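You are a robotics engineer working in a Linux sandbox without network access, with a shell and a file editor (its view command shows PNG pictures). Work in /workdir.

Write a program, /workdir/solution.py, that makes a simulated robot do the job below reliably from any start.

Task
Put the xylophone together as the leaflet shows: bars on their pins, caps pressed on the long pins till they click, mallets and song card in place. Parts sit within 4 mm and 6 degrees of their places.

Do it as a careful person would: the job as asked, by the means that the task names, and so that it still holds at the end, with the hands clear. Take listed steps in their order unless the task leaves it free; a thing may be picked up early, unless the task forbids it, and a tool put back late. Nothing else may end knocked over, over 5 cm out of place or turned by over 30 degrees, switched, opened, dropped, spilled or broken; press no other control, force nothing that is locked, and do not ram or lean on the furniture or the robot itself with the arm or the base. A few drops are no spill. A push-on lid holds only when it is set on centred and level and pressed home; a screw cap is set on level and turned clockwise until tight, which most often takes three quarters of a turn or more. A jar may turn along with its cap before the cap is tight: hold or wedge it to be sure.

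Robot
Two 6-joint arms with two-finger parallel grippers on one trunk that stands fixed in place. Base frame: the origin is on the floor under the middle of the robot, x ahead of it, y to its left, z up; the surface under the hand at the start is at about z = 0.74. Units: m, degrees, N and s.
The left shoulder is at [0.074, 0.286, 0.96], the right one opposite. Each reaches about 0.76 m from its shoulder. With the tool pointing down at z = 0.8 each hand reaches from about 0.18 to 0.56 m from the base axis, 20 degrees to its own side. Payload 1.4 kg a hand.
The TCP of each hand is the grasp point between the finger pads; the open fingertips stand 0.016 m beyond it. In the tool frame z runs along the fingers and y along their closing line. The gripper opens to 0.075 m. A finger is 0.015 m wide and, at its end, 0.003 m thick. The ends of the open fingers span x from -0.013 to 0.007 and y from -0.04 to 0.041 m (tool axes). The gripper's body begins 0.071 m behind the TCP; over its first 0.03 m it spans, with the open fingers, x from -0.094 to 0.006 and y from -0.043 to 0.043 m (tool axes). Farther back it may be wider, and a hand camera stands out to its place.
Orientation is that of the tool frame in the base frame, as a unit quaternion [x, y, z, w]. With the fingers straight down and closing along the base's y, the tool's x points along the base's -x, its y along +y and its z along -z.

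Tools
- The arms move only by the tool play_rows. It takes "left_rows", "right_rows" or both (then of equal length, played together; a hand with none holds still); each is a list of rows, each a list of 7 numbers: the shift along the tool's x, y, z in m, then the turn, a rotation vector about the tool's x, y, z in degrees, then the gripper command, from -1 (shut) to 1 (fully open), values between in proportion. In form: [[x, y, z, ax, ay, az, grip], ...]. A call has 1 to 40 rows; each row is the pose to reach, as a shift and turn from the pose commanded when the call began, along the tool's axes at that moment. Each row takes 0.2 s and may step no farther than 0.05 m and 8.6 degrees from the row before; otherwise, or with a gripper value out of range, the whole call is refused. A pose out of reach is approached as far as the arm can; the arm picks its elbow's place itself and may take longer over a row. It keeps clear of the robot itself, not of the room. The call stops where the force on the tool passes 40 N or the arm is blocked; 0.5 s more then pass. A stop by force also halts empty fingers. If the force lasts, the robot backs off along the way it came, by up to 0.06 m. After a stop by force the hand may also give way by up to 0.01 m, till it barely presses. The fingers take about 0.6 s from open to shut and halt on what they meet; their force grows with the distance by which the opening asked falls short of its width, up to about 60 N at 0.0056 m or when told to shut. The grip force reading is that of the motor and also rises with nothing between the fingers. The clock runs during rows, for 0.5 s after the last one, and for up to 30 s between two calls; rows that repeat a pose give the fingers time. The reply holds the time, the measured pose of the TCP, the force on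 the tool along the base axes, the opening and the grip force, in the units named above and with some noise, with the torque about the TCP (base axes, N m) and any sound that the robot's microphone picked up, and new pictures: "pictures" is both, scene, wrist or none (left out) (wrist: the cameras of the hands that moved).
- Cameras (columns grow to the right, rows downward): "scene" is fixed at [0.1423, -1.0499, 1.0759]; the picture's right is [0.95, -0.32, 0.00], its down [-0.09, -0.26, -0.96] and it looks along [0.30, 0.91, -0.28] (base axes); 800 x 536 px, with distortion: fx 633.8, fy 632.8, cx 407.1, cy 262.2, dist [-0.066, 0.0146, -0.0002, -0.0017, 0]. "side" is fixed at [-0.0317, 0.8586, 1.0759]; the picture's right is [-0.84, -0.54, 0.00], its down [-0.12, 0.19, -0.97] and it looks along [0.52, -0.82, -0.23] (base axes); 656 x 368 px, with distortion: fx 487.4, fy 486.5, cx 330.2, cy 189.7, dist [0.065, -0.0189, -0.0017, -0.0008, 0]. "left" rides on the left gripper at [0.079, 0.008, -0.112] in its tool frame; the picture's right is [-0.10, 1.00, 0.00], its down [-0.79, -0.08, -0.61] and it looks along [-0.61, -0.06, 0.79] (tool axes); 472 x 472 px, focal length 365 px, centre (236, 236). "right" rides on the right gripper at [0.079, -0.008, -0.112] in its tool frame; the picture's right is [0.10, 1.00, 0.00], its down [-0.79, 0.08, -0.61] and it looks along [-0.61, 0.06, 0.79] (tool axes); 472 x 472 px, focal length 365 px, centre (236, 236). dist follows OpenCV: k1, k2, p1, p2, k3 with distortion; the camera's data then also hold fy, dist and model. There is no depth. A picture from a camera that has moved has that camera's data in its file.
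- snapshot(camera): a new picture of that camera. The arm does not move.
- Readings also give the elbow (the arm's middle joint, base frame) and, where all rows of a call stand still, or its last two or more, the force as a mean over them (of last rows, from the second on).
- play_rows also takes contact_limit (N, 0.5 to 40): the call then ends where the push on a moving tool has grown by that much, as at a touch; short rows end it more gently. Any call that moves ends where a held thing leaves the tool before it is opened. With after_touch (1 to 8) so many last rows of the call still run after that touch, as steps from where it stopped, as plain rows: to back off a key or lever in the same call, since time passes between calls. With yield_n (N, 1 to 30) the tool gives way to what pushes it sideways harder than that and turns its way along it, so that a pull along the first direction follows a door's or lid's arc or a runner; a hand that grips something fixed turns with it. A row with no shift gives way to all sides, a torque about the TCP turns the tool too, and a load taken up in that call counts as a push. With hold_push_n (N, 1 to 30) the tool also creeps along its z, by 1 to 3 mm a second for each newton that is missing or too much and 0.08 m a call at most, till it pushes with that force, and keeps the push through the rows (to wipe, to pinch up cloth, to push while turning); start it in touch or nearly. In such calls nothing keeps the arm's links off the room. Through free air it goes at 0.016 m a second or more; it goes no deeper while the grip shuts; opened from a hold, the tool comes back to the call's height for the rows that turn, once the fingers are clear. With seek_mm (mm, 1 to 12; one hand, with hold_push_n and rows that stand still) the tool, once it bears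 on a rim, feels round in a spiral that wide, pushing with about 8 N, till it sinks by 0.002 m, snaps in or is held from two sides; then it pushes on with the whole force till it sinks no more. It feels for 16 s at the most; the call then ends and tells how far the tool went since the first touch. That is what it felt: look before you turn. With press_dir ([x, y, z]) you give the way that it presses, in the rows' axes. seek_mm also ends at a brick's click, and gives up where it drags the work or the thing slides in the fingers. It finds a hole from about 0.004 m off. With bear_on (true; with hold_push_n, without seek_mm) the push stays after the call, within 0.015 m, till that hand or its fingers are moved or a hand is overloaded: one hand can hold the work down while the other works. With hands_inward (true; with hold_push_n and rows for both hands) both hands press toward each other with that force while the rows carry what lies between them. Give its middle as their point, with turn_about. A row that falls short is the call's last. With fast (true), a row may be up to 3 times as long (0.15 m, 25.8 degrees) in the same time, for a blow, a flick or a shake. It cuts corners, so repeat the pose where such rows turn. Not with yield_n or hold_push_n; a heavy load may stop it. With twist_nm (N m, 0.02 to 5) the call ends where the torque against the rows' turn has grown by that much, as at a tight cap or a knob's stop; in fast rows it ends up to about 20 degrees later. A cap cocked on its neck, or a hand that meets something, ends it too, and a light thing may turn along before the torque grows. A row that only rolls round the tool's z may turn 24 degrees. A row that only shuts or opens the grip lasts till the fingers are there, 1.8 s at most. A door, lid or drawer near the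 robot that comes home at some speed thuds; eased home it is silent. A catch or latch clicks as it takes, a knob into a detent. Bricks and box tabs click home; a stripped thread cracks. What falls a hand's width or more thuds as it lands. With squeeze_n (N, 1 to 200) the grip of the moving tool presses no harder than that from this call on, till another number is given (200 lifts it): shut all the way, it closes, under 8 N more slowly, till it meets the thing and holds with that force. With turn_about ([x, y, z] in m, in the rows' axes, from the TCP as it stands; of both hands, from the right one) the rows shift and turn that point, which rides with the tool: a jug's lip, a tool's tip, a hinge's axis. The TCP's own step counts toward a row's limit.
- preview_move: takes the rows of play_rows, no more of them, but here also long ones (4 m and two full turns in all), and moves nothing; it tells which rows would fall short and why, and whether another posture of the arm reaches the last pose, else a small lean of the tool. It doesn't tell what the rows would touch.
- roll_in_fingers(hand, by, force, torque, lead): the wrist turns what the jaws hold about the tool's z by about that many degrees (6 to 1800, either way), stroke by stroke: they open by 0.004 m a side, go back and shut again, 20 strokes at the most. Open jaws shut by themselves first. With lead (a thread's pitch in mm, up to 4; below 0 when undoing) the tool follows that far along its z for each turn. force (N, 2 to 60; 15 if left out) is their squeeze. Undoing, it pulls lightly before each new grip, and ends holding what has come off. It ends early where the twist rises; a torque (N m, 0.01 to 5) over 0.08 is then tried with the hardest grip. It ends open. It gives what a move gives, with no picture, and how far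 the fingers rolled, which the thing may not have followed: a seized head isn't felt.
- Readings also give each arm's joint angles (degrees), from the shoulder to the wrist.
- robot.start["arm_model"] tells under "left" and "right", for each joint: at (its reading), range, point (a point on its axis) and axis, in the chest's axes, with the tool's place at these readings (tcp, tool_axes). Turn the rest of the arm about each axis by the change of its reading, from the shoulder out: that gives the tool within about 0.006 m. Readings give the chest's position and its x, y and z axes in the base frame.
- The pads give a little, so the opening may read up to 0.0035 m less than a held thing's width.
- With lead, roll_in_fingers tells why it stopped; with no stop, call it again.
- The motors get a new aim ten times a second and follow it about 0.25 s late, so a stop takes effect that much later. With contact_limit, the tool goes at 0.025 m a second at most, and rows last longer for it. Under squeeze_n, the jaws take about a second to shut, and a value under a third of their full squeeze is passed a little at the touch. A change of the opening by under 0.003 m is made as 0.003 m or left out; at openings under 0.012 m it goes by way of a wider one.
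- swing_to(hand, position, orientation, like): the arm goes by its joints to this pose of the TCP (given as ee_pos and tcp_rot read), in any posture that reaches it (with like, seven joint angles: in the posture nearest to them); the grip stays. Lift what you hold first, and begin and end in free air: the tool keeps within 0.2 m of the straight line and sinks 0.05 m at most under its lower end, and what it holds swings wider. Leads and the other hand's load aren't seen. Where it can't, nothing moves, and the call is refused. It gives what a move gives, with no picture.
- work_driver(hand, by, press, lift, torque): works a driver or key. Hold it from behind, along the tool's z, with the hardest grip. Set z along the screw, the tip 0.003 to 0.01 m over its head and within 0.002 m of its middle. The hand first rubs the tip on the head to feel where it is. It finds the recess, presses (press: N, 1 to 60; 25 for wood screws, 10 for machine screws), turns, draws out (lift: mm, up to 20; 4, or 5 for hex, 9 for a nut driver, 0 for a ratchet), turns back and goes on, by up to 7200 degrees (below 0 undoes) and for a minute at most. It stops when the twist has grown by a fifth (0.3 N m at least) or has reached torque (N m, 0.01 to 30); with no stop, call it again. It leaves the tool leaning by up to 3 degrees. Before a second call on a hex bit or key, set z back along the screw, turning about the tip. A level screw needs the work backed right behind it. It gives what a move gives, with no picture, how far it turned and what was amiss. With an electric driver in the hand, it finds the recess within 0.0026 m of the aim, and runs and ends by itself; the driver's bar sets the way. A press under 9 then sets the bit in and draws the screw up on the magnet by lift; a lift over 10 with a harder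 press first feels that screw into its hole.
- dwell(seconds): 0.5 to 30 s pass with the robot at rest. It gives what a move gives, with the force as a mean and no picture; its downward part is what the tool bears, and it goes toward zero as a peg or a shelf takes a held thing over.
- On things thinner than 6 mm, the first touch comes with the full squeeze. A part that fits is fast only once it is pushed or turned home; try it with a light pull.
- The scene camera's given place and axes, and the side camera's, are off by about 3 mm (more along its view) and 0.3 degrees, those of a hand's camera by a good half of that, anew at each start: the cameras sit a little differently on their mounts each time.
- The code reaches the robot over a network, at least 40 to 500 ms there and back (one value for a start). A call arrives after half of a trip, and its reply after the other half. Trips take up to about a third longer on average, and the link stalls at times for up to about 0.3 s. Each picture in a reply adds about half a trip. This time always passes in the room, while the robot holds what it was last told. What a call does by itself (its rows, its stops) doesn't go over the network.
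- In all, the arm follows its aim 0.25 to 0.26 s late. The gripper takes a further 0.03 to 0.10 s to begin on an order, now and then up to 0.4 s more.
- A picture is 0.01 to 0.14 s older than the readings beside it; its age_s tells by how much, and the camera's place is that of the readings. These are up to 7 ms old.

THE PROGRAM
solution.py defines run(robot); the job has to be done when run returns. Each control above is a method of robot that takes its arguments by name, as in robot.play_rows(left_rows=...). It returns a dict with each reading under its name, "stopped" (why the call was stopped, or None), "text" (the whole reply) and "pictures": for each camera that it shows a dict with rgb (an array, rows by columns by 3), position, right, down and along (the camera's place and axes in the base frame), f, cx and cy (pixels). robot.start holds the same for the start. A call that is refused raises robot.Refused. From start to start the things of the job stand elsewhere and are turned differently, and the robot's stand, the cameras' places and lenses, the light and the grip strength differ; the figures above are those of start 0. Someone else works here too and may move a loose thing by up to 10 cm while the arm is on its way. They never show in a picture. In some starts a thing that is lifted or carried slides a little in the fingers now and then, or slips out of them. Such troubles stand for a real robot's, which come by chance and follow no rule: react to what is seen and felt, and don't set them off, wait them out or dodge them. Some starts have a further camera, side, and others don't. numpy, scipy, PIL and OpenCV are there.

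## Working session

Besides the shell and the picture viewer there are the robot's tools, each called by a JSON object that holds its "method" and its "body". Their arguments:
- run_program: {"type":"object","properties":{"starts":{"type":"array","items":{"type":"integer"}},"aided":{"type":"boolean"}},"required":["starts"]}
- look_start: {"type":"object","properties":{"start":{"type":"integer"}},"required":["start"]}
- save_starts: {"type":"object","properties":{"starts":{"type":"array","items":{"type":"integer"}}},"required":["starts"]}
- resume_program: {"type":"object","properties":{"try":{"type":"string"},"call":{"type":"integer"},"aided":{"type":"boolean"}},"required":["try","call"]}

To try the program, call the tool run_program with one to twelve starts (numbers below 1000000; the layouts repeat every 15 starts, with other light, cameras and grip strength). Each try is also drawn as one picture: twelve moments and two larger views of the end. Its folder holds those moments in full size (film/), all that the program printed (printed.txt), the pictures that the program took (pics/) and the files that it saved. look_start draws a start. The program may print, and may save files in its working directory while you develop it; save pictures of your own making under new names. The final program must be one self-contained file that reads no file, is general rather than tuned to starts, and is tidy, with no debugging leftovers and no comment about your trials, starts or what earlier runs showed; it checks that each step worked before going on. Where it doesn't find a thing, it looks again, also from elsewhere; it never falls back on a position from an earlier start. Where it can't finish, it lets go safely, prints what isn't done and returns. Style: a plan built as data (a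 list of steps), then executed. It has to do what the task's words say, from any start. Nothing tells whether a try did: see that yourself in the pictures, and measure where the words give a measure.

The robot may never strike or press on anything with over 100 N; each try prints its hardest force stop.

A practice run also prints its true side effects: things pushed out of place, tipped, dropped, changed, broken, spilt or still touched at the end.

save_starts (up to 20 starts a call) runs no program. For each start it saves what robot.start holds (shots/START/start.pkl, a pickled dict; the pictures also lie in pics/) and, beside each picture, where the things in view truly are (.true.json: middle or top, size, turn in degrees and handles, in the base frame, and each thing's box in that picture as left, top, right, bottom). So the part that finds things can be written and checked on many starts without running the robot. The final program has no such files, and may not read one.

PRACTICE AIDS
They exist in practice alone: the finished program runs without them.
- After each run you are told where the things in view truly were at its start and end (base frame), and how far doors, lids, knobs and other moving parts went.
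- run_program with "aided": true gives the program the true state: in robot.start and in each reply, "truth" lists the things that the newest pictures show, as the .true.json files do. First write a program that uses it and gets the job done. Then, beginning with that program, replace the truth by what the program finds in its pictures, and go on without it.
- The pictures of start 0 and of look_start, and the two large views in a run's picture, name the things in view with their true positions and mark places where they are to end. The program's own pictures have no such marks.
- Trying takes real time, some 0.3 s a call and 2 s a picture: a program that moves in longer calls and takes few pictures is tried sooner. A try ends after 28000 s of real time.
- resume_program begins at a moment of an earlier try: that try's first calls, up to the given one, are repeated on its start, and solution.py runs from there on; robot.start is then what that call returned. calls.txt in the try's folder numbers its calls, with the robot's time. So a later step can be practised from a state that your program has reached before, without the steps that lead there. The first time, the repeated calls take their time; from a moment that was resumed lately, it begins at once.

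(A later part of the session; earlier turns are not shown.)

```bash
cd /workdir/dev; cat f_plan.py
```

```text
# ----------------------------------------------------------------------------- planning grasps and paths

WIDTH = {"bar": BAR_WIDTH, "cap": 2 * CAP_RADIUS, "mallet": 2 * HANDLE_RADIUS, "card": 2 * CARD_HALF[1], "frame": 0.014}
TURNS = {kind: np.array([pose(rz(a)) for a in range(0, 360, step)])
         for kind, step in (("bar", 180), ("cap", 15), ("mallet", 360), ("card", 180), ("frame", 360))}
SIDE_GAPS = (0.012, 0.008, 0.0045)
PARK = {hand: pose(tool_rot(30 * s, 0), (0.27, 0.45 * s, 0.98)) for hand, s in SIDE.items()}
TRUNK = Thing("trunk", "fixture", [Box((0, 0, 0.826), (0.166, 0.434, 0.031)), Box((0, 0, 1.2), (0.07, 0.07, 0.4))]
              + [Box(p - 0.03 * UP, (0.06, 0.06, 0.09)) for p in PAN_AXIS.values()])
TRUNK.T = np.eye(4)


def hand_spheres(opening):
    """Spheres, as centre and radius in the tool frame, that stand for the fingers, the gripper and the wrist."""
    rows = [(0.088, 0, -0.122, 0.021), (0.055, 0, -0.115, 0.018), (0.025, 0, -0.11, 0.018)]
    rows += [(-0.044, 0, z, 0.045) for z in (-0.12, -0.16, -0.2, -0.24)]
    rows += [(x, y, -0.08, 0.018) for x in np.linspace(-0.078, -0.01, 4) for y in (-0.03, 0, 0.03)]
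    for z in (0.016, 0.011, 0.005, -0.002, -0.01, -0.02, -0.03, -0.041, -0.052):
        back = np.interp(z, (-0.052, -0.03, 0.016), (-0.094, -0.05, -0.006))
        thick = np.interp(z, (-0.06, -0.008, 0.016), (0.029, 0.008, 0.003))
        rows += [(x, s * (opening / 2 + y), z, 0) for x in np.linspace(back, 0.006, 3 + (z < 0) + (z < -0.025))
                 for y in (0, thick) for s in (-1, 1)]
    return np.array(rows, float)


def thing_spheres(thing, T=np.eye(4)):
    """Points all over a thing, as spheres without radius; of the frame, over its board."""
    points = [apply(box.T, np.stack(np.meshgrid(*[np.linspace(-h, h, int(h / 0.005) + 2) for h in box.half]), -1).reshape(-1, 3))
              for box in thing.boxes[:1 if thing.kind == "frame" else None]]
    return np.pad(apply(T, np.concatenate(points)), ((0, 0), (0, 1)))


def gaps(spheres, poses, things, limit=0.025):
    """The distance, up to the limit, from the spheres in each pose to each thing and, last, to the table."""
    P = np.einsum("nij,mj->nmi", poses[:, :3, :3], spheres[:, :3]) + poses[:, None, :3, 3]
    result = np.full((len(poses), len(things) + 1), limit)
    result[:, -1] = np.minimum((P[..., 2] - spheres[:, 3]).min(1) - TABLE, limit)
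    low, high = (P - spheres[:, 3:]).min(1), (P + spheres[:, 3:]).max(1)
    for k, thing in enumerate(things):
        corners = apply(thing.T, np.concatenate([box.corners for box in thing.boxes]))
        least, most = corners.min(0) - limit, corners.max(0) + limit
        rows = np.flatnonzero(((high > least) & (low < most)).all(1))
        n, m = np.nonzero(((P[rows] + spheres[:, 3:] > least) & (P[rows] - spheres[:, 3:] < most)).all(-1))
        if len(n):
            local = apply(inv(thing.T), P[rows[n], m])
            np.minimum.at(result[:, k], rows[n], np.min([box.distance(local) for box in thing.boxes], 0) - spheres[m, 3])
    return result


def lifted(poses, heights):
    """The poses at each of these heights above themselves."""
    return np.concatenate([poses + np.outer((0, 0, h, 0), (0, 0, 0, 1)) for h in heights])


def fingertip_pose(point, heading, tilt):
    """The tool pose whose lowest fingertip edge is as high as the point, with the middle of the pads over it."""
    R = tool_rot(heading, tilt)
    middle = R @ (0.006 * tilt / 45, 0, 0.016)
    lowest = min((R @ (x, 0, 0.016))[2] for x in (-0.006, 0.006))
    return pose(R, np.array(point) - (middle[0], middle[1], lowest))


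def lowest_tip(R):
    """The lowest point of the shut fingertips, in the tool frame."""
    corners = np.array([(x, y, 0.016) for x in (-0.006, 0.006) for y in (-0.003, 0.003)])
    return corners[corners @ R[2] < (corners @ R[2]).min() + 0.0005].mean(0)


class Grasps:
    """The ways to hold a thing: tool poses in its axes, how awkward each is, and which suit fine work."""

    def __init__(self, thing):
        if thing.kind == "bar":
            spots = [((x * thing.boxes[0].half[0], 0, 0.0015), 0, 2 * x * x) for x in (0, -0.3, 0.3, -0.6, 0.6, -0.88, 0.88)]
        elif thing.kind == "cap":
            spots = [((0, 0, 0.0025), 0, 0)]
        elif thing.kind == "mallet":
            spots = [((x, 0, -0.004), heading, 200 * (x + 0.065) ** 2) for heading in (0, 180)
                     for x in (-0.033, -0.05, -0.065, -0.08, -0.1, -0.13)]
        elif thing.kind == "card":
            spots = [((x, 0, 0.048), 0, 400 * x * x) for x in (0, -0.02, 0.02, -0.038, 0.038)]
        else:
            spots = [(apply(rail.T, (u, 0, -0.003)), yaw_of(rail.T) + heading, 0) for rail in thing.boxes[1:3]
                     for u in np.linspace(-0.12, 0.12, 7) for heading in (0, 180)]
            spots += [((u, CRADLES_V, 0.017), heading, 0) for u in CRADLES_U for heading in (-90, 90)]
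        rows = [(fingertip_pose(point, heading, tilt), cost + ((tilt - 8) / 25) ** 2, tilt)
                for point, heading, cost in spots for tilt in (-20, -10, 0, 10, 20, 30, 38, 45, 51)]
        self.poses, self.cost, tilt = map(np.array, zip(*rows))
        self.fine_cost = np.where((tilt <= 30) & (self.cost < 2) | (thing.kind == "card"), self.cost, np.inf)


class Move:
    """One carry: the arm takes the thing, turned by turn, with the tool at grasp, and brings it to the goal."""

    def __init__(self, arm, thing, grasp, turn, goal, openings, cost):
        self.arm, self.thing, self.grasp, self.turn, self.goal = arm, thing, grasp, turn, goal
        self.openings, self.cost = openings, cost
        self.poses, self.path = np.array([thing.T @ turn, goal]) @ grasp, goal[None]


class Stroke:
    """The shut fingertips draw a thing over the table: the tool goes through poses, and the thing along its path."""

    def __init__(self, arm, thing, poses, path, hooked):
        self.arm, self.thing, self.poses, self.path, self.hooked = arm, thing, poses, path, hooked
        self.openings = (0.0, 0.0)


def ways_to_draw(thing, inward):
    """Paths on which a thing can be drawn inward, each with the places for the fingertip, and whether it hooks.

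    Hooked from behind one end, a long thing swings about the other. Pressed on from above, a thing slides along.
    """
    T, along, ways = thing.T, unit(thing.T[:3, 0] * (1, 1, 0)), []
    box = thing.boxes[-1]
    ends = [apply(T @ box.T, (s * (box.half[0] - 0.015), 0, 0)) for s in (-1, 1)]
    for end, pivot in (ends, ends[::-1]) if thing.kind != "cap" else ():
        across = unit(np.cross(UP, end - pivot))
        sense = np.sign(across @ inward)
        tips = [(end - sense * across * (box.half[1] + d)) * (1, 1, 0) + TABLE * UP for d in (0.012, 0.018, 0.026)]
        ways += [([pose(rz(sense * a), pivot) @ pose(p=-pivot) @ T for a in range(0, last + 1, 10)], tips, True)
                 for last in (30, 40, 50, 60, 70)]
    top = UP * box.half[2]
    tips = ([apply(T, (0, 0, CAP_HEIGHT)) - 0.009 * inward] if thing.kind == "cap"
            else [p + top + 0.4 * box.half[1] * np.cross(UP, along) * (np.cross(UP, along) @ inward)
                  for p in (np.mean(ends, 0), *ends)])
    for way in [rz(a) @ inward for a in range(-60, 61, 15)]:
        if thing.kind != "mallet" or abs(way @ along) > 0.95:
            ways += [([shifted(T, way * d) for d in np.arange(0, last, 0.01)], tips, False) for last in (0.035, 0.055, 0.085)]
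    return [(np.array(path), tips, hooked) for path, tips, hooked in ways]


class Planner:
    """reserved marks table cells to keep free; home is where the frame is to go, if it has yet to."""

    def __init__(self, scene, arms):
        self.scene, self.arms, self.home = scene, arms, None
        self.grasps = {thing: Grasps(thing) for thing in scene.things if thing.kind in WIDTH}
        self.reserved = np.zeros(GRID_SHAPE, bool)

    def obstacles(self, *left_out):
        return self.scene.known(*left_out) + [TRUNK]

    def goal_of(self, thing, place=None):
        return (self.scene.frame.T if self.home is None else self.home) @ seat_of(thing, place)

    def strain(self, arm, poses):
        """How awkward these tool poses are for an arm; infinite where it cannot take them."""
        q = inverse(arm.hand, inv(arm.foot()) @ poses) - arm.bend(np.array([0, 50, 65, 45, 90, 0.0]), 0.0)
        room, elbow = margin(q), np.nan_to_num(q[..., 2])
        cost = ramp(room, 20, 5) + 3 * ramp(elbow, 65, 30) ** 2 + ((np.nan_to_num(q[..., 4]) - 90) / 60) ** 2
        return np.where((room > 5) & (elbow > 30) & (poses[..., 1, 3] * SIDE[arm.hand] > -0.25), cost, np.inf)

    def reach(self, arm, thing, T):
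        """The strain of each grasp on a thing at T, or at a stack of poses, for each of its like turns."""
        return self.strain(arm, (T[..., None, :, :] @ TURNS[thing.kind])[..., None, :, :] @ self.grasps[thing].poses)

    def room(self, thing, poses, others):
        """For tool poses at a thing: the best opening, and the gaps that it leaves to each obstacle."""
        found = []
        for side in SIDE_GAPS:
            near = gaps(hand_spheres(WIDTH[thing.kind] + 2 * side), lifted(poses, (0, 0.012, 0.03)), others, side)
            near = near.reshape(3, len(poses), -1).min(0)
            near[:, -1] = np.where(near[:, -1] > -0.001, side, near[:, -1])
            found.append(near)
        best = np.argmax(np.min(found, -1) - 1e-6 * np.arange(3)[:, None], 0)
        return WIDTH[thing.kind] + 2 * np.array(SIDE_GAPS)[best], np.array(found)[best, np.arange(len(poses))]

    def options(self, arm, thing, T, others):
        """For each grasp on a thing at T: its cost with the best turn, that turn, and the opening."""
        cost = self.reach(arm, thing, T)
        openings, ok = np.zeros(cost.shape), np.isfinite(cost)
        if ok.any():
            poses = (T @ TURNS[thing.kind])[:, None] @ self.grasps[thing].poses
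            openings[ok], near = self.room(thing, poses[ok], others)
            camera = poses[ok][:, 2] @ (0.088, 0, -0.122, 1) - TABLE
            cost[ok] += np.where((near.min(1) > 0.002) & (camera > 0.027), 3 * ramp(near.min(1), 0.009, 0.002) ** 2, np.inf)
        best = cost.argmin(0)
        return cost.min(0), TURNS[thing.kind][best], openings[best, np.arange(len(best))]

    def lying_on(self, thing):
        loose = [t for t in self.scene.known(thing) if t.loose]
        near = gaps(thing_spheres(thing), lifted(thing.T[None], np.arange(0.006, 0.03, 0.003)), loose, 0.001).min(0)
        return [t for t, gap in zip(loose, near) if gap < -0.0025]

    def carry(self, thing, goal, costs=None, others=None, start=None):
        """The best single carry to the goal, or None. Without other costs for the grasps, it is one for fine work."""
        costs, start = self.grasps[thing].fine_cost if costs is None else costs, thing.T if start is None else start
        others, moves = others or self.obstacles(thing), []
        for arm in self.arms:
            if np.isfinite(self.reach(arm, thing, start).min(0) + self.reach(arm, thing, goal).min(0) + costs).any():
                (take, turn, opening), (put, end, release) = (self.options(arm, thing, T, others) for T in (start, goal))
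                k = np.argmin(take + put + costs)
                moves.append(Move(arm, thing, self.grasps[thing].poses[k], turn[k], goal @ end[k],
                                  (opening[k], release[k]), take[k] + put[k] + costs[k]))
        return min((move for move in moves if np.isfinite(move.cost)), key=lambda move: move.cost, default=None)

    def free_spots(self, thing, others):
        """Poses in which the thing could lie on the table, and what the lack of room costs at each."""
        room = cv2.distanceTransform(np.uint8(~(self.scene.taken(others) | self.reserved)), cv2.DIST_L2, 5) * CELL
        lying = pose(ry(-2), (0.066, 0, BALL_RADIUS)) if thing.kind == "mallet" else np.eye(4)
        yaws = {"bar": range(0, 180, 30), "mallet": range(0, 360, 30)}.get(thing.kind, (0,))
        spots = np.array([flat(x, y, yaw) @ lying for x in np.arange(0.24, 0.6, 0.025)
                          for y in np.arange(-0.4, 0.63, 0.025) for yaw in yaws])
        points = np.einsum("nij,mj->nmi", spots[:, :2, :3], thing_spheres(thing)[:, :3]) + spots[:, None, :2, 3]
        cells = np.clip(np.round((points - GRID_ORIGIN) / CELL).astype(int), 0, np.array(GRID_SHAPE[::-1]) - 1)
        room = room[cells[..., 1], cells[..., 0]].min(1)
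        ok = (room > 0.012) & (points[..., 1].min(1) > -0.43) & (points[..., 0].min(1) > 0.19)
        return spots[ok], 3 * ramp(room[ok], 0.045, 0.012) ** 2

    def relay(self, thing, goal, others):
        """A carry to a free spot from which one more carry takes the thing to its goal, or None.

        For a thing that must leave its place, or is hard to take there, any spot that is easy to reach will do.
        """
        grasps, (spots, cramp) = self.grasps[thing], self.free_spots(thing, others)
        here, first, second, ease = [], [], [], []
        for arm in self.arms:
            there = self.reach(arm, thing, spots).min(1)
            here.append(grasps.cost + self.options(arm, thing, thing.T, others)[0])
            first.append((there + here[-1]).min(1))
            second.append((there + grasps.fine_cost + self.options(arm, thing, goal, others)[0]).min(1))
            ease.append((there + grasps.cost).min(1))
        cost = np.min(first, 0) + cramp + 2 * norm(spots[:, :2, 3] - thing.T[:2, 3])
        must = (footprint(thing) & self.reserved).any() or np.min(here) > 2
        for onward, costs in ((True, cost + np.min(second, 0)), (False, cost + np.min(ease, 0)))[:1 + must]:
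            for k in np.argsort(costs)[:min(np.isfinite(costs).sum(), 60)]:
                if not onward or self.carry(thing, goal, None, others, spots[k]):
                    move = self.carry(thing, spots[k], grasps.cost, others)
                    if move:
                        return move
        return None

    def set_down(self, arm):
        """A free spot for the thing in the hand, however it is held, and the opening to let go with."""
        thing, others = arm.held, self.obstacles(arm.held)
        spots, cramp = self.free_spots(thing, others)
        spots, cramp = (spots[:, None] @ TURNS[thing.kind]).reshape(-1, 4, 4), np.repeat(cramp, len(TURNS[thing.kind]))
        poses = spots @ inv(arm.hold)
        cost = self.strain(arm, poses) + cramp + 5 * norm((poses - arm.T)[:, :2, 3])
        best = np.argsort(cost)[:100]
        openings, near = self.room(thing, poses[best], others)
        k = np.argmin(cost[best] + 10 * (near[:, :-1].min(1) < 0.004))
        return spots[best[k]], openings[k]

    def hardness(self, thing, T, others):
        """How hard it is to take a thing at T; where that cannot be done, it grows with the distance."""
        cost = min((self.options(arm, thing, T, others)[0] + self.grasps[thing].cost).min() for arm in self.arms)
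        nearest = min(norm((apply(T, thing.boxes[-1].corners) - foot)[:, :2]).min() for foot in PAN_AXIS.values())
        return min(cost, 100 * nearest)

    def rake(self, thing, others):
        """A stroke that makes a thing easier to take and keeps clear of the others, or None."""
        arm = min(self.arms, key=lambda arm: norm(PAN_AXIS[arm.hand] - thing.T[:3, 3]))
        inward = unit((PAN_AXIS[arm.hand] - thing.T[:3, 3]) * (1, 1, 0))
        fixed, body, hand = [t for t in others if not t.loose], thing_spheres(thing), hand_spheres(0)
        now, ways = self.hardness(thing, thing.T, fixed), []
        for path, tips, hooked in ways_to_draw(thing, inward) if now > 20 else ():
            near = gaps(body, path, others, 0.015)[:, :-1]
            if (near >= np.minimum(near[0] - 0.001, 0.008)).all():
                then = self.hardness(thing, path[-1], fixed)
                ways += [(then + 0.15 * len(path) + 100 * (0.015 - near[-1].min()), path, tips, hooked)] * int(then < now - 2)
        bearing = np.degrees(np.arctan2(-inward[1], -inward[0]))
        shapes = [(tool_rot(bearing + turn, tilt) @ rz(roll), abs(turn) / 50 + tilt / 30 + abs(roll) / 60)
                  for turn in (0, -25, 25) for tilt in (20, 32, 43, 50, 58, 65) for roll in (0, -40, 40, -70, 70)]
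        for _, path, tips, hooked in sorted(ways, key=lambda way: way[0]):
            poses = np.array([[pose(R, apply(T @ inv(path[0]), tip) - R @ lowest_tip(R)) for T in path]
                              for tip in tips for R, _ in shapes])
            cost = self.strain(arm, poses).max(1) + np.tile([cost for _, cost in shapes], len(tips))
            for k in np.argsort(cost)[:np.isfinite(cost).sum()]:
                if (gaps(hand, poses[k], others)[:, :-1].min() > 0.006 and gaps(hand[hand[:, 2] < -0.04], poses[k], []).min() > 0.007
                        and (not hooked or gaps(hand, poses[k, :1], [thing])[0, 0] > 0.003)):
                    return Stroke(arm, thing, poses[k], path, hooked)
        return None

    def advance(self, thing, goal, waiting=()):
        """The next move toward having a thing where one carry takes it to its goal. What is in the way goes first."""
        others = self.obstacles(thing)
        loose = [t for t in others if t.loose and t not in waiting]
        fixed = [t for t in others if t not in loose]
        needed, in_the_way = footprint(thing, 0.04), self.lying_on(thing)
        if not in_the_way:
            move = thing.loose and (self.relay(thing, goal, others) or self.rake(thing, others))
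            if move:
                return move
            move = self.carry(thing, goal, None, fixed) or thing.loose and (self.relay(thing, goal, fixed) or self.rake(thing, fixed))
            if not move:
                return None
            near = np.r_[gaps(hand_spheres(move.openings[0]), move.poses, loose), gaps(thing_spheres(thing), move.path, loose)]
            in_the_way = [loose[k] for k in np.argsort(near.min(0)[:-1]) if near[:, k].min() < 0.015]
            needed |= np.any([footprint(thing, 0.02, T) for T in move.path]
                             + [norm(CELLS - apply(T, (0.04, 0, -0.06))[:2]) < 0.08 for T in move.poses], 0)
        before, self.reserved = self.reserved, self.reserved | needed
        moves = (self.advance(t, self.goal_of(t), (*waiting, thing)) for t in in_the_way if t not in waiting)
        move = next(filter(None, moves), None)
        self.reserved = before
        return move

    def tow(self, goal):
        """A carry that slides the frame to the goal by a rail or a cradle, pulling as nearly in line as can be."""
        frame = self.scene.frame
        way, places = unit(goal[:3, 3] - frame.T[:3, 3]) @ frame.T[:3, :3], self.grasps[frame].poses[:, :3, 3]
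        return self.carry(frame, goal, self.grasps[frame].fine_cost + 30 * np.abs(np.cross(places, way)[:, 2]) - 5 * places @ way)

    def best_home(self):
        """Where the frame should stand for the arms to work on all of it, and the path there."""
        frame, card, others = self.scene.frame, self.scene.card, self.obstacles(self.scene.frame)
        poses = np.array([frame.T] + [pose(frame.T[:3, :3], (x, y, TABLE))
                                      for x in np.arange(0.31, 0.56, 0.02) for y in np.arange(-0.16, 0.3, 0.02)])
        distance = norm(poses[:, :2, 3] - frame.T[:2, 3])
        cost = 25 * distance + 3 * (distance > 0)
        for thing in self.scene.parts:
            if thing.seat is None and thing.T is not None:
                there = np.array([self.reach(arm, thing, poses @ seat_of(thing)).min(1) + self.grasps[thing].fine_cost
                                  for arm in self.arms])
                if thing.kind == "card":
                    here = np.array([self.options(arm, thing, thing.T, self.obstacles(thing))[0] for arm in self.arms])
                    cost += 2 * np.minimum((there + here[:, None]).min((0, 2)), 30)
                else:
                    own = np.argmin([norm(PAN_AXIS[arm.hand] - thing.T[:3, 3]) for arm in self.arms])
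                    cost += np.minimum(np.minimum(there[own], there[1 - own] + 2 * (thing.kind == "bar")).min(1), 25)
        others = [t for t in others if t.seat is None]
        loose, board = np.array([t.loose for t in others]), thing_spheres(frame)[::3]

        def hitch(T):
            fixed = [t for t in others if not t.loose and t is not card]
            return 20 * (card in others and not self.carry(card, T @ seat_of(card), None, fixed))

        best = (cost[0] + hitch(poses[0]), poses[:1])
        for k in np.argsort(cost):
            if cost[k] < best[0]:
                path = np.linspace(frame.T, poses[k], int(distance[k] / 0.025) + 2)
                near = gaps(board, path, others)[:, :-1]
                touched = (near < np.minimum(near[0] - 0.002, 0.02)).any(0)
                total = cost[k] + 2 * touched.sum() + hitch(poses[k])
                if not touched[~loose].any() and total < best[0] and self.tow(poses[k]):
                    best = (total, path)
        return best[1]

    def route(self, arm, goal):
        """The corners, in joint angles, of the lowest path to the goal that keeps well clear of all things."""
        spheres = hand_spheres(max(arm.opening, 0.0375 * (arm.grip + 1)))
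        if arm.held:
            spheres = np.r_[spheres, thing_spheres(arm.held, arm.hold)]
        ends, others, routes = (arm.T, arm.tool(goal)), self.obstacles(arm.held), []
        for level, pull in ((0, 0), (0.82, 0), (0.84, 0), (0.86, 0), (0.89, 0), (0.86, 0.07), (0.89, 0.07), (0.93, 0),
                            (0.93, 0.07), (0.93, 0.15), (0.98, 0.15), (0.95, -0.07)):
            tops = [arm.raised(T, max(level - T[2, 3], 0), 0.0) for T in ends]
            corners = [arm.q] + [arm.angles(T) for T in (tops[0], *(arm.raised(T, 0, pull) for T in tops), tops[1])] + [goal]
            if not margin(np.array(corners[1:-1])).min() > 0:
                continue
            poses = np.array([arm.tool(q) for a, b in zip(corners, corners[1:])
                              for q in np.linspace(a, b, int(2.5 * arm.rows_between(a, b)) + 2)[1:]])
            from_ends = np.min([norm((poses - T)[:, :2, 3]) + 0.1 * norm((poses - T)[:, :3, 0]) for T in ends], 0)
            spare = (gaps(spheres, poses, others).min(1) - np.minimum(0.016, from_ends)).min()
            routes.append((min(spare, 0), -len(routes), corners[1:]))
            if spare >= 0:
                break
        if not routes or max(routes)[0] < -0.012:
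            raise Setback(f"the {arm.hand} arm finds no free path")
        return max(routes)[2]
```

```bash
cd /workdir/dev; cat g_skills.py h_run.py
```

```text
# ----------------------------------------------------------------------------- the work

# Places of the left hand, as x, y, z, heading and tilt, from which its camera covers its half of the table.
SURVEY = [(0.21, 0.53, 0.97, -5, -5), (0.26, 0.42, 0.95, -5, 20), (0.32, 0.48, 0.96, -70, -5), (0.38, 0.6, 0.98, -70, -20),
          (0.49, 0.52, 0.93, -10, 20), (0.52, 0.47, 0.95, 30, 20), (0.54, 0.41, 0.94, 5, 20), (0.54, 0.29, 0.94, -20, 20),
          (0.52, 0.18, 0.92, -20, 20), (0.46, 0.16, 0.95, -90, 15), (0.26, 0.25, 0.98, -45, 5), (0.37, 0.1, 1.01, 85, -20),
          (0.21, 0.03, 0.93, 20, 20)]
# How far over its seat a part first meets the frame, and how hard the fingers hold it.
ENTRY = {"bar": LONG_PIN_TOP - FELT_TOP, "cap": LONG_PIN_TOP - CAP_SEAT, "mallet": 0.0097, "card": 0.0137}
SQUEEZE = {"bar": 200, "cap": 45, "mallet": 200, "card": 35, "frame": 200}
# Offsets in mm, along and across the hand's heading, for one try after another at seating a part.
NUDGES = [(0, 0), (0, 0), (1.5, 0), (-1.5, 0), (0, 1.2), (0, -1.2), (3, 0), (-3, 0)]
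NEARBY = np.array([0.003, 0.003, 0.0012, 0.004, 0.004, 0.02])
FRAME_NEARBY = np.array([0.002, 0.002, 0.001, 0.003, 0.003, 0.008])
IN_HAND = np.array([0.002, 0.0015, 0.0015, 0.015, 0.03, 0.02])
PAD = np.array([0, 0, 0.012])
mm = lambda T: (vector6(T) * [1e3, 1e3, 1e3, 57.3, 57.3, 57.3]).round(1)
fs = lambda f: f and f'{f.seen}/{f.share:.2f}'


class Worker:
    def __init__(self, robot):
        self.arms = [Arm(robot, hand) for hand in SIDE]
        self.scene = Scene()
        self.planner = Planner(self.scene, self.arms)
        self.busy = None

    # Getting about and looking

    def use(self, arm):
        """Gets the other arm out of the way."""
        other = self.busy
        if other not in (None, arm):
            self.travel(other, PARK[other.hand])
        self.busy = arm

    def travel(self, arm, T):
        self.use(arm)
        if not arm.in_step:
            arm.swing(arm.q)
        arm.follow(self.planner.route(arm, arm.angles(T)))

    def sweep(self):
        """Pictures of the whole table."""
        looks = []
        self.use(None)
        for arm in self.arms:
            s, self.busy = SIDE[arm.hand], arm
            arm.grip = arm.grip if arm.held else -0.8
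            for x, y, z, heading, tilt in SURVEY:
                arm.follow([inverse(arm.hand, pose(tool_rot(s * heading, tilt), (x, s * y, z)))])
                looks.append(arm.look())
            self.use(None)
        return looks

    def look_at(self, arm, point, distances, count):
        """Pictures of a point, from places as unlike as can be."""
        sight = apply(MOUNT[arm.hand], np.outer(distances, unit(np.array([0, -0.3, 1]))))
        poses = np.array([pose(R, point - R @ s) for s in sight for heading in range(-130, 131, 26)
                          for R in (tool_rot(heading, tilt, lean) for tilt in (-15, 5, 25) for lean in (-20, 0, 20))])
        poses = poses[(self.planner.strain(arm, poses) < 1.6) & (poses[:, 2, 3] > 0.86) & (poses[:, 0, 3] < 0.6)]
        if len(poses):
            poses = poses[gaps(hand_spheres(0.075), poses, self.planner.obstacles(arm.held), 0.04).min(1) > 0.035]
        q, looks = inverse(arm.hand, poses) * (2, 2, 2, 2, 2, 1), []
        chosen = [np.argmin(norm(q - arm.q * (2, 2, 2, 2, 2, 1)))] if len(poses) else []
        while len(chosen) < min(count, len(q)):
            chosen.append(np.argmax(norm(q[:, None] - q[chosen]).min(1)))
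        for k in sorted(chosen, key=lambda k: q[k, 5] * np.sign(-arm.q[5])):
            arm.grip = arm.grip if arm.held else -0.8
            self.travel(arm, poses[k])
            looks.append(arm.look())
        return looks

    def find(self, thing):
        """Looks for a thing that is lost: round where it last was, and then everywhere."""
        looks, near = [], thing.last_seen
        for arm in sorted(self.arms, key=lambda arm: norm(PAN_AXIS[arm.hand] - near)) if near is not None else ():
            looks += self.look_at(arm, np.r_[near[:2], TABLE], (0.28, 0.36, 0.44), 3)
            if looks and self.scene.locate(thing, looks):
                note('found', thing.name, thing.T[:3, 3], round(yaw_of(thing.T)), thing.score)
                return
        if not self.scene.locate(thing, looks + self.sweep()):
            raise Setback(f"the {thing.name} is nowhere to be seen")
        note('found by sweep', thing.name, thing.T[:3, 3], round(yaw_of(thing.T)), thing.score)

    def sight(self, thing, look):
        """Corrects the pose of a thing that the hand is about to touch."""
        fit = fit_thing(look, thing, thing.T, NEARBY, (14, 7, 4, 3), self.scene.in_front(thing), thing.kind != "cap")
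        note('sight', thing.name, fs(fit), fit and mm(inv(thing.T) @ fit.T))
        if not fit or fit.share < 0.5:
            thing.lose()
            raise Setback(f"the {thing.name} is not where it was")
        change, thing.T = vector6(inv(thing.T) @ fit.T), fit.T
        if norm(change[:3]) > 0.007 or norm(change[3:]) > 0.09:
            raise Setback(f"the {thing.name} has shifted")

    def sight_held(self, arm, look):
        """Corrects the pose of the thing in the hand."""
        thing, tool, A = arm.held, look.camera @ inv(arm.mount()), adjoint(inv(arm.hold))
        fit = fit_thing(look, thing, tool @ arm.hold, A @ np.diag(IN_HAND ** 2) @ A.T, (14, 7, 4, 3), (), thing.kind != "cap")
        note('held', thing.name, fs(fit), fit and mm(inv(tool) @ fit.T @ inv(arm.hold) @ pose(p=PAD))[3:], fit and ((inv(tool) @ fit.T - arm.hold)[:3, 3] * 1e3).round(1))
        if fit and fit.share > 0.5 and thing.kind != "card":
            arm.hold = inv(tool) @ fit.T
        thing.T = tool @ arm.hold

    def sight_base(self, base, look, T):
        """The pose, near T, of the frame or the stand as this picture shows it."""
        held = [arm.held for arm in self.arms if arm.held]
        fit = fit_thing(look, base, T, FRAME_NEARBY, (10, 5, 3, 2), self.scene.in_front(base) + held)
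        note('base', fs(fit), fit and mm(inv(T) @ fit.T))
        if fit and fit.share < 0.45:
            base.lose()
            raise Setback(f"the {base.name} is not where it was")
        return fit.T if fit else T

    # Handling things

    def grasp(self, move):
        arm, thing = move.arm, move.thing
        note('GRASP', thing.name, arm.hand, thing.T[:3, 3], 'tilt', round(np.degrees(np.arccos(-move.poses[0][2, 2]))), 'cost', round(move.cost, 1), 'to', move.goal[:3, 3])
        self.use(arm)
        arm.grip = move.openings[0] / 0.0375 - 1
        self.travel(arm, arm.raised(move.poses[0], 0.05))
        self.sight(thing, arm.look())
        thing.T = thing.T @ move.turn
        goal = thing.T @ move.grasp
        arm.glide(shifted(goal, UP * 0.025), rest=0)
        arm.glide(shifted(goal, UP * 0.006), step=0.005)
        arm.poise(goal, PAD, 0.0015)
        arm.lower(arm.landing(goal, PAD)[0][1])
        arm.set_grip(0, squeeze_n=SQUEEZE[thing.kind])
        note('shut', arm.opening, mm(inv(goal) @ arm.T))
        if not arm.grips(thing):
            arm.set_grip(move.openings[0])
            thing.lose()
            raise Setback(f"the fingers missed the {thing.name}")
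        arm.held, arm.hold = thing, inv(arm.T) @ thing.T

    def take(self, move):
        self.grasp(move)
        self.sight_held(move.arm, move.arm.look())
        move.arm.rise(0.05)

    def release(self, arm, opening):
        arm.set_grip(0)
        arm.set_grip(opening)
        arm.held = None
        arm.rise(0.05)

    def bring(self, arm, T, height):
        """Holds the thing in the hand this high over the pose T, and looks whether it has slid."""
        before = arm.hold
        self.travel(arm, arm.raised(T @ inv(arm.hold), height))
        if not arm.grips(arm.held):
            raise Setback(f"the {arm.held.name} slipped out")
        look = arm.look()
        self.sight_held(arm, look)
        slide = vector6(inv(before) @ arm.hold)
        return look, norm(slide[:3]) > 0.008 or norm(slide[3:]) > 0.15

    def put(self, arm, goal, opening):
        """Lays the thing in the hand on the table."""
        thing = arm.held
        self.bring(arm, goal, 0.03)
        arm.glide(shifted(goal, UP * 0.005) @ inv(arm.hold), step=0.006, rest=0)
        arm.glide(goal @ inv(arm.hold), (0, 0, -2.5), step=0.003)
        note('PUT', thing.name, mm(inv(goal) @ arm.T @ arm.hold))
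        thing.T = shifted(goal, (arm.T @ arm.hold - goal)[:3, 3] * (1, 1, 0))
        self.release(arm, opening)

    def insert(self, arm, base, seat):
        """Lowers the thing in the hand into its seat on the base. Gives the base's pose as seen there."""
        thing, F = arm.held, levelled(base.T)
        entry = shifted(seat, UP * ENTRY[thing.kind])
        look, slid = self.bring(arm, F @ entry, 0.025)
        if slid and thing.loose:
            raise Setback(f"the {thing.name} has slid in the fingers")
        F = self.sight_base(base, look, F)
        for along, across in NUDGES:
            arm.glide(shifted(F @ entry, UP * 0.007) @ inv(arm.hold), step=0.005)
            look = arm.look()
            thing.T = arm.T @ arm.hold
            F = self.sight_base(base, look, F)
            heading = unit(-arm.T[:3, 0] * (1, 1, 0))
            aim = shifted(F, 0.001 * (along * heading + across * np.cross(UP, heading)))
            T, point = aim @ entry @ inv(arm.hold), arm.hold[:3, 3]
            arm.poise(T, point, 0.0006, 3.0 if thing.kind == "cap" else 0.5)
            arm.lower(arm.landing(T, point)[0][1] + 0.5, 1)
            lowered = mm(inv(F @ seat) @ arm.T @ arm.hold)
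            arm.glide(aim @ seat @ inv(arm.hold), (0, 0, -3), step=0.003, rest=2)
            lack = (inv(F @ seat) @ arm.T @ arm.hold)[2, 3]
            note('TRY', thing.name, (along, across), lowered, mm(inv(F @ seat) @ arm.T @ arm.hold))
            if lack < 0.0055:
                return F
            look = arm.look()
            self.sight_held(arm, look)
            F = self.sight_base(base, look, F)
            if thing.kind == "cap":
                ray = unit(thing.T[:3, 3] - look.camera[:3, 3])
                sink = (F @ entry)[2, 3] - thing.T[2, 3]
                note('ray', round(sink * 1e3, 1), mm(inv(F @ entry) @ thing.T))
                arm.hold = arm.hold @ inv(thing.T) @ shifted(thing.T, ray * np.clip(sink / ray[2], -0.004, 0.004))
            arm.glide(shifted(arm.T, UP * (ENTRY[thing.kind] + 0.007 - lack)), step=0.004, rest=0)
        raise Setback(f"the {thing.name} does not go into its seat")

    def press_home(self, arm, T):
        """Presses the cap in the hand down, harder and harder, till it clicks."""
        for force in (8, 13, 18, 23, 28, 32):
            heard = arm.glide(T @ inv(arm.hold), (0, 0, -force), step=0.003, rest=2)
            if "snap" in heard or "click" in heard:
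                note('SNAP', force, mm(inv(T) @ arm.T @ arm.hold))
                return
        note('NO SNAP', mm(inv(T) @ arm.T @ arm.hold))
        raise Setback(f"the {arm.held.name} does not click")

    def seat(self, move):
        """Puts the thing in the hand into its place on the frame and checks that it sits there."""
        arm, thing, scene = move.arm, move.thing, self.scene
        seat = inv(scene.frame.T) @ move.goal
        F = self.insert(arm, scene.frame, seat)
        if thing.kind == "cap":
            self.press_home(arm, F @ seat)
        thing.seat = seat
        scene.move_frame(levelled(F))
        self.release(arm, move.openings[1])
        look = arm.look()
        F = self.sight_base(scene.frame, look, F)
        fit = fit_thing(look, thing, F @ seat, NEARBY, (10, 5, 3), (), thing.kind != "cap")
        note('SEATED', thing.name, fs(fit), fit and mm(inv(F @ seat) @ fit.T))

    def draw(self, stroke):
        """Draws a thing nearer with the shut fingertips."""
        arm, thing, before = stroke.arm, stroke.thing, stroke.thing.T
        note('STROKE', thing.name, arm.hand, 'hook' if stroke.hooked else 'press', thing.T[:3, 3], round(yaw_of(thing.T)), '->', stroke.path[-1][:3, 3], round(yaw_of(stroke.path[-1])))
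        self.use(arm)
        arm.grip = -1.0
        self.travel(arm, arm.raised(stroke.poses[0], 0.045))
        self.sight(thing, arm.look())
        poses, press = [shifted(T, (thing.T - before)[:3, 3]) for T in stroke.poses], 2.5 if stroke.hooked else 4.5
        arm.glide(shifted(poses[0], UP * 0.02), rest=0)
        arm.glide(shifted(poses[0], UP * 0.004), step=0.004)
        arm.glide(poses[0], (0, 0, -press), step=0.002)
        note('down', mm(inv(poses[0]) @ arm.T), (arm.T - poses[0])[:3, 3]); arm.look()
        thing.T = stroke.path[-1]
        thing.lose()
        for before, T in zip(poses, poses[1:]):
            arm.glide(T, press * (0.7 * unit((T - before)[:3, 3]) - UP), step=0.005, rest=0)
        note('end', (arm.T - poses[-1])[:3, 3]); arm.look()
        arm.rise(0.05)
        self.find(thing)

    def tow(self, move):
        """Slides the frame over the table."""
        arm, frame = move.arm, move.thing
        self.grasp(move)
        goal = move.goal @ inv(arm.hold)
        pull = 6 * unit((goal - arm.T)[:3, 3] * (1, 1, 0))
        for _ in range(3):
            arm.glide(goal, pull, np.cross((move.goal - goal)[:3, 3], pull) * UP)
            lag = (goal - arm.T)[:3, 3] * (1, 1, 0)
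            note('towed', pull, mm(inv(move.goal) @ arm.T @ arm.hold))
            if lag @ unit(pull) < 0.008:
                break
            pull += 150 * lag
        self.scene.move_frame(levelled(arm.T @ arm.hold))
        self.release(arm, move.openings[1])

    def make_way(self, wishes):
        """Makes one move toward one of these wishes, each a thing and its goal."""
        move = next(filter(None, (self.planner.advance(thing, goal) for thing, goal in wishes)), None)
        if move is None:
            raise Setback(f"there is no way to bring the {wishes[0][0].name} to its place")
        if isinstance(move, Stroke):
            self.draw(move)
        else:
            self.take(move)
            self.put(move.arm, move.goal, move.openings[1])

    def recover(self):
        """After a setback: lifts the hand clear, finds the frame again if need be, and empties the hand."""
        arm, scene = self.busy, self.scene
        if arm and arm.held and (arm.held is scene.frame or not arm.grips(arm.held)):
            arm.held.T = arm.T @ arm.hold
            arm.held.lose()
            arm.held = None
            arm.set_grip(arm.opening + 0.016)
        if arm and arm.T[2, 3] < TABLE + 0.11:
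            arm.rise(0.05)
        if scene.frame.T is None and scene.frame.last_seen is not None:
            self.find(scene.frame)
        for arm in self.arms:
            if arm.held is scene.card:
                self.insert(arm, scene.stand, flat(0, 0, 180 * (arm.T[:3, 0] @ scene.stand.T[:3, 0] > 0), 0.006))
                scene.card.T = arm.T @ arm.hold
                self.release(arm, 0.025)
            elif arm.held:
                self.put(arm, *self.planner.set_down(arm))

    # The steps of the plan

    def survey(self):
        for arm in self.arms[::-1]:
            arm.swing(arm.angles(PARK[arm.hand]))
        looks = self.sweep()
        self.scene.sketch(self.arms, looks)
        if self.scene.frame.T is None:
            raise Setback("the frame is nowhere to be seen")
        for arm in self.arms:
            looks += self.look_at(arm, self.scene.frame.T[:3, 3], (0.27, 0.34, 0.42), 6)
        self.scene.complete(self.arms, looks)
        note('missing', [t.name for t in self.scene.things if t.T is None])

    def settle_frame(self):
        """Clears a way and slides the frame to where the arms reach all its places."""
        scene, planner, frame = self.scene, self.planner, self.scene.frame
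        path = planner.best_home()
        note('HOME', frame.T[:3, 3], round(yaw_of(frame.T)), path[-1][:3, 3])
        if len(path) == 1:
            return
        way = np.any([footprint(frame, 0.018, T) for T in path], 0)
        planner.home, planner.reserved = path[-1], way
        try:
            for _ in range(20):
                lying = [t for t in scene.known() if t.loose and (footprint(t) & way & ~footprint(frame, 0.018)).any()]
                if not lying:
                    break
                self.make_way([(thing, planner.goal_of(thing)) for thing in lying])
        finally:
            planner.home, planner.reserved = None, np.zeros_like(way)
        move = not lying and planner.tow(path[-1])
        if not move:
            raise Setback("there is no way to slide the frame")
        self.tow(move)
        expected = frame.T
        frame.lose()
        self.find(frame)
        note('frame now', mm(inv(expected) @ frame.T), mm(inv(path[-1]) @ frame.T))
        if norm((frame.T - path[-1])[:2, 3]) > 0.03:
            raise Setback("the frame did not come along")

    def install(self, kind, place):
        """Brings a part of this kind to the place with this number."""
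        planner = self.planner
        parts = [t for t in self.scene.parts if t.kind == kind and t.seat is None and (kind != "bar" or t.index == place)]
        for _ in range(12):
            if all(t.T is None for t in parts):
                self.find(parts[0])
            wishes = [(t, planner.goal_of(t, place)) for t in parts if t.T is not None]
            moves = [planner.carry(t, goal) for t, goal in wishes if not planner.lying_on(t)]
            if any(moves):
                move = min(filter(None, moves), key=lambda move: move.cost)
                self.take(move)
                return self.seat(move)
            self.make_way(wishes)
        raise Setback(f"no {kind} comes within reach")


# ----------------------------------------------------------------------------- the plan

PLAN = ([("look over the table", Worker.survey, ()), ("bring the frame within reach", Worker.settle_frame, ())]
        + [(f"put the {colour} bar on its pins", Worker.install, ("bar", i)) for i, colour in enumerate(COLOURS)]
        + [(f"press a cap on the {colour} bar's long pin", Worker.install, ("cap", i)) for i, colour in enumerate(COLOURS)]
        + [(f"lay the {which} mallet in its cradles", Worker.install, ("mallet", i)) for i, which in enumerate(("first", "second"))]
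        + [("stand the song card in its slot", Worker.install, ("card", 0))])
TRIES = 6


def carry_out(worker, robot, words, skill, arguments):
    for attempt in range(TRIES + 1):
        try:
            if attempt:
                worker.recover()
            if attempt < TRIES:
                skill(worker, *arguments)
                return True
        except (Setback, robot.Refused) as setback:
            note('SETBACK', words, setback)
            print(f"Setback: {setback}.")
    return False


def run(robot):
    worker = Worker(robot)
    left = []
    for words, skill, arguments in PLAN:
        if not carry_out(worker, robot, words, skill, arguments):
            left.append(words)
        save_state(worker, words, len(left))
    worker.use(None)
    print("Not done: " + "; ".join(left) + "." if left else "The xylophone is put together.")
```

```bash
cd /workdir/dev; cat y_note.py z_log.py u.py build.sh; cat ../tmp/t12.py
```

```text
LOG, NOTE = [], []
def note(*a):
    a = [str(x) if isinstance(x, Exception) else x for x in a]; NOTE.append((len(LOG) - 1, *a))
    if LOG and a[0] != 'state':
        with open('notes.txt', 'a') as f: f.write(f'{len(LOG) - 1} ' + ' '.join(map(str, a)) + '\n')
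np.set_printoptions(precision=4, suppress=True, linewidth=170)
def save_state(w, tag='', *more):
    import pickle, copy
    robot = w.arms[0].robot
    for a in w.arms: a.robot = None
    note('saved', tag, round(max(a.reply.get('clock', 0) for a in w.arms)))
    d = {'arms': [{k: v for k, v in a.__dict__.items() if k not in ('reply', 'held')} | {'held': a.held and a.held.name} for a in w.arms],
         'things': {t.name: (t.T, t.seat, t.last_seen) for t in w.scene.things}, 'busy': w.busy and w.busy.hand, 'extra': {k: v for k, v in w.__dict__.items() if k not in ('arms', 'scene', 'planner', 'busy')}}
    pickle.dump(d, open(f'state_{len(LOG) - 1}.pkl', 'wb'))
    for a in w.arms: a.robot = robot
def load_state(w, d):
    robot = w.arms[0].robot; by = {t.name: t for t in w.scene.things}
    for a, v in zip(w.arms, d['arms']):
        a.__dict__.update(v); a.robot = robot; a.held = by.get(v['held'])
        if d['busy'] == a.hand: w.busy = a
    for n, v in d['things'].items(): by[n].T, by[n].seat, by[n].last_seen = (*v, None)[:3]
    w.__dict__.update(d['extra'])
def resume(robot, path):
    import pickle
    w = Worker(robot); load_state(w, pickle.load(open('/workdir/runs/' + path + '.pkl', 'rb'))); return w


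# ---- development only
import pickle, time
class Logged:
    def __init__(s, robot):
        s.robot, s.start, s.Refused, s.log = robot, robot.start, robot.Refused, LOG
        s.keep('start', {}, robot.start)
    def keep(s, name, kw, r):
        r = dict(r); r['pictures'] = {c: {k: v for k, v in p.items() if k != 'rgb'} for c, p in (r.get('pictures') or {}).items()}
        s.log.append((name, kw, r, time.process_time()))
    def __getattr__(s, name):
        def call(**kw):
            r = getattr(s.robot, name)(**kw); s.keep(name, kw, r); return r
        return call
_run, _print = run, print
def print(*a):
    if not str(a[0]).startswith('Setback'): _print(str(a[0])[:300])
def run(robot):
    R = Logged(robot)
    try: _run(R)
    except Exception:
        import traceback; note('CRASH', traceback.format_exc()); _print('CRASH', traceback.format_exc()[-400:])
    finally:
        pickle.dump((R.log, NOTE), open('log.pkl', 'wb'))
import sys; sys.path.insert(0,'/workdir/dev')
import pickle, json, glob, cv2, numpy as np
np.set_printoptions(precision=4,suppress=True,linewidth=170)
def start(s): return pickle.load(open(f'/workdir/shots/{s}/start.pkl','rb'))
def truth(s):
    T={}
    for f in glob.glob(f'/workdir/shots/{s}/pics/*.true.json'):
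        for t in json.load(open(f))['things']: T[(t['name'],tuple(t['centre']))]=t
    return list(T.values())
def zoom(im,k): return cv2.resize(im,None,fx=k,fy=k,interpolation=cv2.INTER_CUBIC if k>1 else cv2.INTER_AREA)
def sheet(ims,n,path='/workdir/tmp/a.png',rgb=True):
    H=max(i.shape[0] for i in ims);W=max(i.shape[1] for i in ims); m=(len(ims)+n-1)//n
    o=np.zeros((m*H,n*W,3),np.uint8)
    for j,i in enumerate(ims):
        if i.ndim==2: i=np.dstack([i]*3)
        o[j//n*H:j//n*H+i.shape[0], j%n*W:j%n*W+i.shape[1]]=i
    cv2.imwrite(path,o[...,::-1] if rgb else o)

import os
def load(run,rgb=True):
    d=f'/workdir/runs/{run}'; L,N=pickle.load(open(d+'/log.pkl','rb'))
    fs={c:sorted(glob.glob(f'{d}/pics/*_{c}.png'),key=lambda f:int(os.path.basename(f).split('_')[0])) for c in('left','right','scene','side')}
    for name,kw,r,t in L:
        for c,p in r['pictures'].items():
            p['file']=fs[c].pop(0) if fs[c] else None
            if rgb and p['file']: p['rgb']=cv2.imread(p['file'])[...,::-1].copy()
    return L,N
RUN=lambda s: f'{5 if s<12 else 6:03d}_start{s}'
def survey(s,run=None):
    import lib
    L,N=load(run or RUN(s)); arms={h:lib.ArmModel(h) for h in lib.SIDE}; looks=[]; prev={}
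    for n,k,r,t in L:
        for h,a in arms.items():
            q=np.delete(r[h+'_joint angles'],2)
            a.slack=np.clip(a.slack+(q-prev.get(h,q))/.5,-1,1); prev[h]=q
            if n!='start' and h in r['pictures']: looks.append(lib.Look(a,r['pictures'][h],r[h+'_opening']))
    return arms,looks
def topdraw(sc,looks,k=2,extra=()):
    import lib
    tot=np.zeros(lib.GRID_SHAPE+(3,)); W=np.full(lib.GRID_SHAPE,1e-3)
    for l in looks:
        r,rgb,w=lib.from_above(l,.008); w=w**3/1e3; tot[r]+=rgb*w[...,None]; W[r]+=w
    o=zoom(np.clip(tot/W[...,None],0,255).astype(np.uint8),k)
    for t in sc.known():
        for b in t.boxes[:1 if t.name=='leaflet' else 99]:
            p=((lib.apply(t.T,b.corners)[:,:2]-lib.GRID_ORIGIN)/lib.CELL+.5)*k-.5
            cv2.polylines(o,[cv2.convexHull(np.round(p*16).astype(np.int32))],True,(0,0,0) if t.kind!='cap' else (255,0,0),1,cv2.LINE_AA,4)
    return np.ascontiguousarray(o.transpose(1,0,2)[::-1,::-1])
def tru(s):
    import lib
    T={}; 
    for t in truth(s):
        c=t['centre']; n=t['name']
        if 'bar' in n: T[lib.COLOURS[round((.15-t['size'][1])/.007)]+' bar']=lib.flat(c[0],c[1],t['yaw']+90)
        elif 'frame' in n: T['frame']=lib.flat(c[0],c[1],t['yaw'])
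        else: T.setdefault(n,[]).append(t)
    return T
def show(fits,k=1,im=None):
    import lib
    look=fits[0].look; o=zoom(np.clip(look.rgb,0,255).astype(np.uint8),k) if im is None else im
    for f in fits:
        P,tg,n,e,miss,sw=f.debug; uv=look.pixels(lib.apply(f.in_camera,P))
        for p,t,m,ee in zip(uv,tg,miss,e):
            c=lambda p:tuple(np.round(((p+.5)*k-.5)*16).astype(int).tolist())
            cv2.circle(o,c(t),14,(0,255,0) if abs(m)<1.3 else (255,0,255),-1,cv2.LINE_AA,4)
            cv2.circle(o,c(p),8,(0,0,255),-1,cv2.LINE_AA,4)
    return o
class Dummy:
    def __init__(s,st=0): s.start=start(st)
def world(s):
    import lib
    E,P,G=pickle.load(open(f'/workdir/tmp/sc{s}.pkl','rb')); sc=lib.Scene(); rb=Dummy(s); arms=[lib.Arm(rb,h) for h in lib.SIDE]
    for a in arms: a.errors,a.balance=E[a.hand]
    for t in sc.things: t.T=P[t.name]
    return sc,arms
def pics(run):
    L,N=load(run); return {i:(c,p) for i,(n,k,r,t) in enumerate(L) for c,p in r['pictures'].items() if n!='start'},L,N
def crop(im,c,h,k,label=None):
    im=cv2.copyMakeBorder(im,300,300,300,300,0); x,y=int(round(c[0]))+300,int(round(c[1]))+300
    o=zoom(im[y-h:y+h,x-h:x+h],k).copy()
    if label is not None: cv2.putText(o,str(label),(4,16),0,.55,(255,255,0),1,cv2.LINE_AA)
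    return o
def restore(run,call=None):
    import lib
    fs=sorted(glob.glob(f'/workdir/runs/{run}/state_*.pkl'),key=lambda f:int(f.split('_')[-1][:-4]))
    f=[f for f in fs if call is None or int(f.split('_')[-1][:-4])<=call][-1]
    w=lib.Worker(Dummy(0)); lib.load_state(w,pickle.load(open(f,'rb'))); return w
def looks_of(run,w):
    import lib
    L,N=load(run); out={}
    for i,(n,k,r,t) in enumerate(L):
        for a in w.arms:
            if a.hand+'_ee_pos' in r: a.read(r)
            if n!='start' and a.hand in r['pictures']: out[i]=lib.Look(a,r['pictures'][a.hand],a.opening)
    return out,L,N
def line(o,look,Z,pts,k,col=(0,255,255),closed=False,off=(0,0)):
    import lib
    uv=(look.pixels(lib.apply(Z,pts))-off+.5)*k-.5
    cv2.polylines(o,[np.round(uv*16).astype(np.int32)],closed,col,1,cv2.LINE_AA,4)
#!/bin/sh
# usage: build.sh [extra files] ; lib.py = library + note()
cd /workdir/dev; cat $(ls [a-h]_*.py) y_note.py > lib.py; cat lib.py "$@" > ../solution.py
import sys,time; sys.path.insert(0,'/workdir/dev')
from u import *; from lib import *
def do(m,log):
    t=m.thing
    if isinstance(m,Stroke):
        R=m.poses[0]; log.append(f"{'HOOK' if m.hooked else 'PRESS'}({t.name} n{len(m.path)} tilt{np.degrees(np.arccos(-R[2,2])):.0f} {m.arm.hand[0]})"); t.T=m.path[-1]
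    else:
        log.append(f"relay({t.name} {m.arm.hand[0]} {m.cost:.1f})"); t.T=m.goal
for s in map(int,sys.argv[1:]):
    t0=time.time(); sc,arms=world(s); pl=Planner(sc,arms); log=[]
    path=pl.best_home(); log.append(f'home {sc.frame.T[:2,3].round(2)}->{path[-1][:2,3].round(2)} ({time.time()-t0:.0f}s)')
    if len(path)>1:
        pl.home=path[-1]; pl.reserved=np.any([footprint(sc.frame,0.018,T) for T in path],0)
        for _ in range(20):
            way=[t for t in sc.known() if t.loose and (footprint(t)&pl.reserved&~footprint(sc.frame,0.018)).any()]
            if not way: break
            m=next(filter(None,(pl.advance(t,pl.goal_of(t)) for t in way)),None)
            if not m: log.append('STUCK '+way[0].name); break
            do(m,log)
        m=pl.tow(pl.home); log.append(f'tow {m.arm.hand} {m.grasp[:2,3].round(2)} {m.cost:.1f}'); sc.frame.T=pl.home; pl.home=None; pl.reserved[:]=False
    for things,place in [([b],b.index) for b in sc.bars]+[(sc.caps,i) for i in range(8)]+[(sc.mallets,i) for i in range(2)]+[([sc.card],0)]:
        for _ in range(10):
            free=[t for t in things if t.seat is None]
            ms=[m for m in (pl.carry(t,pl.goal_of(t,place),pl.grasps[t].fine_cost) for t in free if not pl.lying_on(t)) if m]
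            if ms:
                m=min(ms,key=lambda m:m.cost); m.thing.T=m.goal; m.thing.seat=inv(sc.frame.T)@m.goal
                log.append(f'{m.thing.name.split()[0][:4]}{place}:{m.arm.hand[0]}{m.cost:.1f}/{np.degrees(np.arccos(-(m.goal@m.grasp)[2,2])):.0f}'); break
            m=next(filter(None,(pl.advance(t,pl.goal_of(t,place)) for t in free)),None)
            if not m: log.append('STUCK '+free[0].name); break
            do(m,log)
        else: log.append('LOOP')
    print(s,f'[{time.time()-t0:.0f}s]',' '.join(log),flush=True)
```

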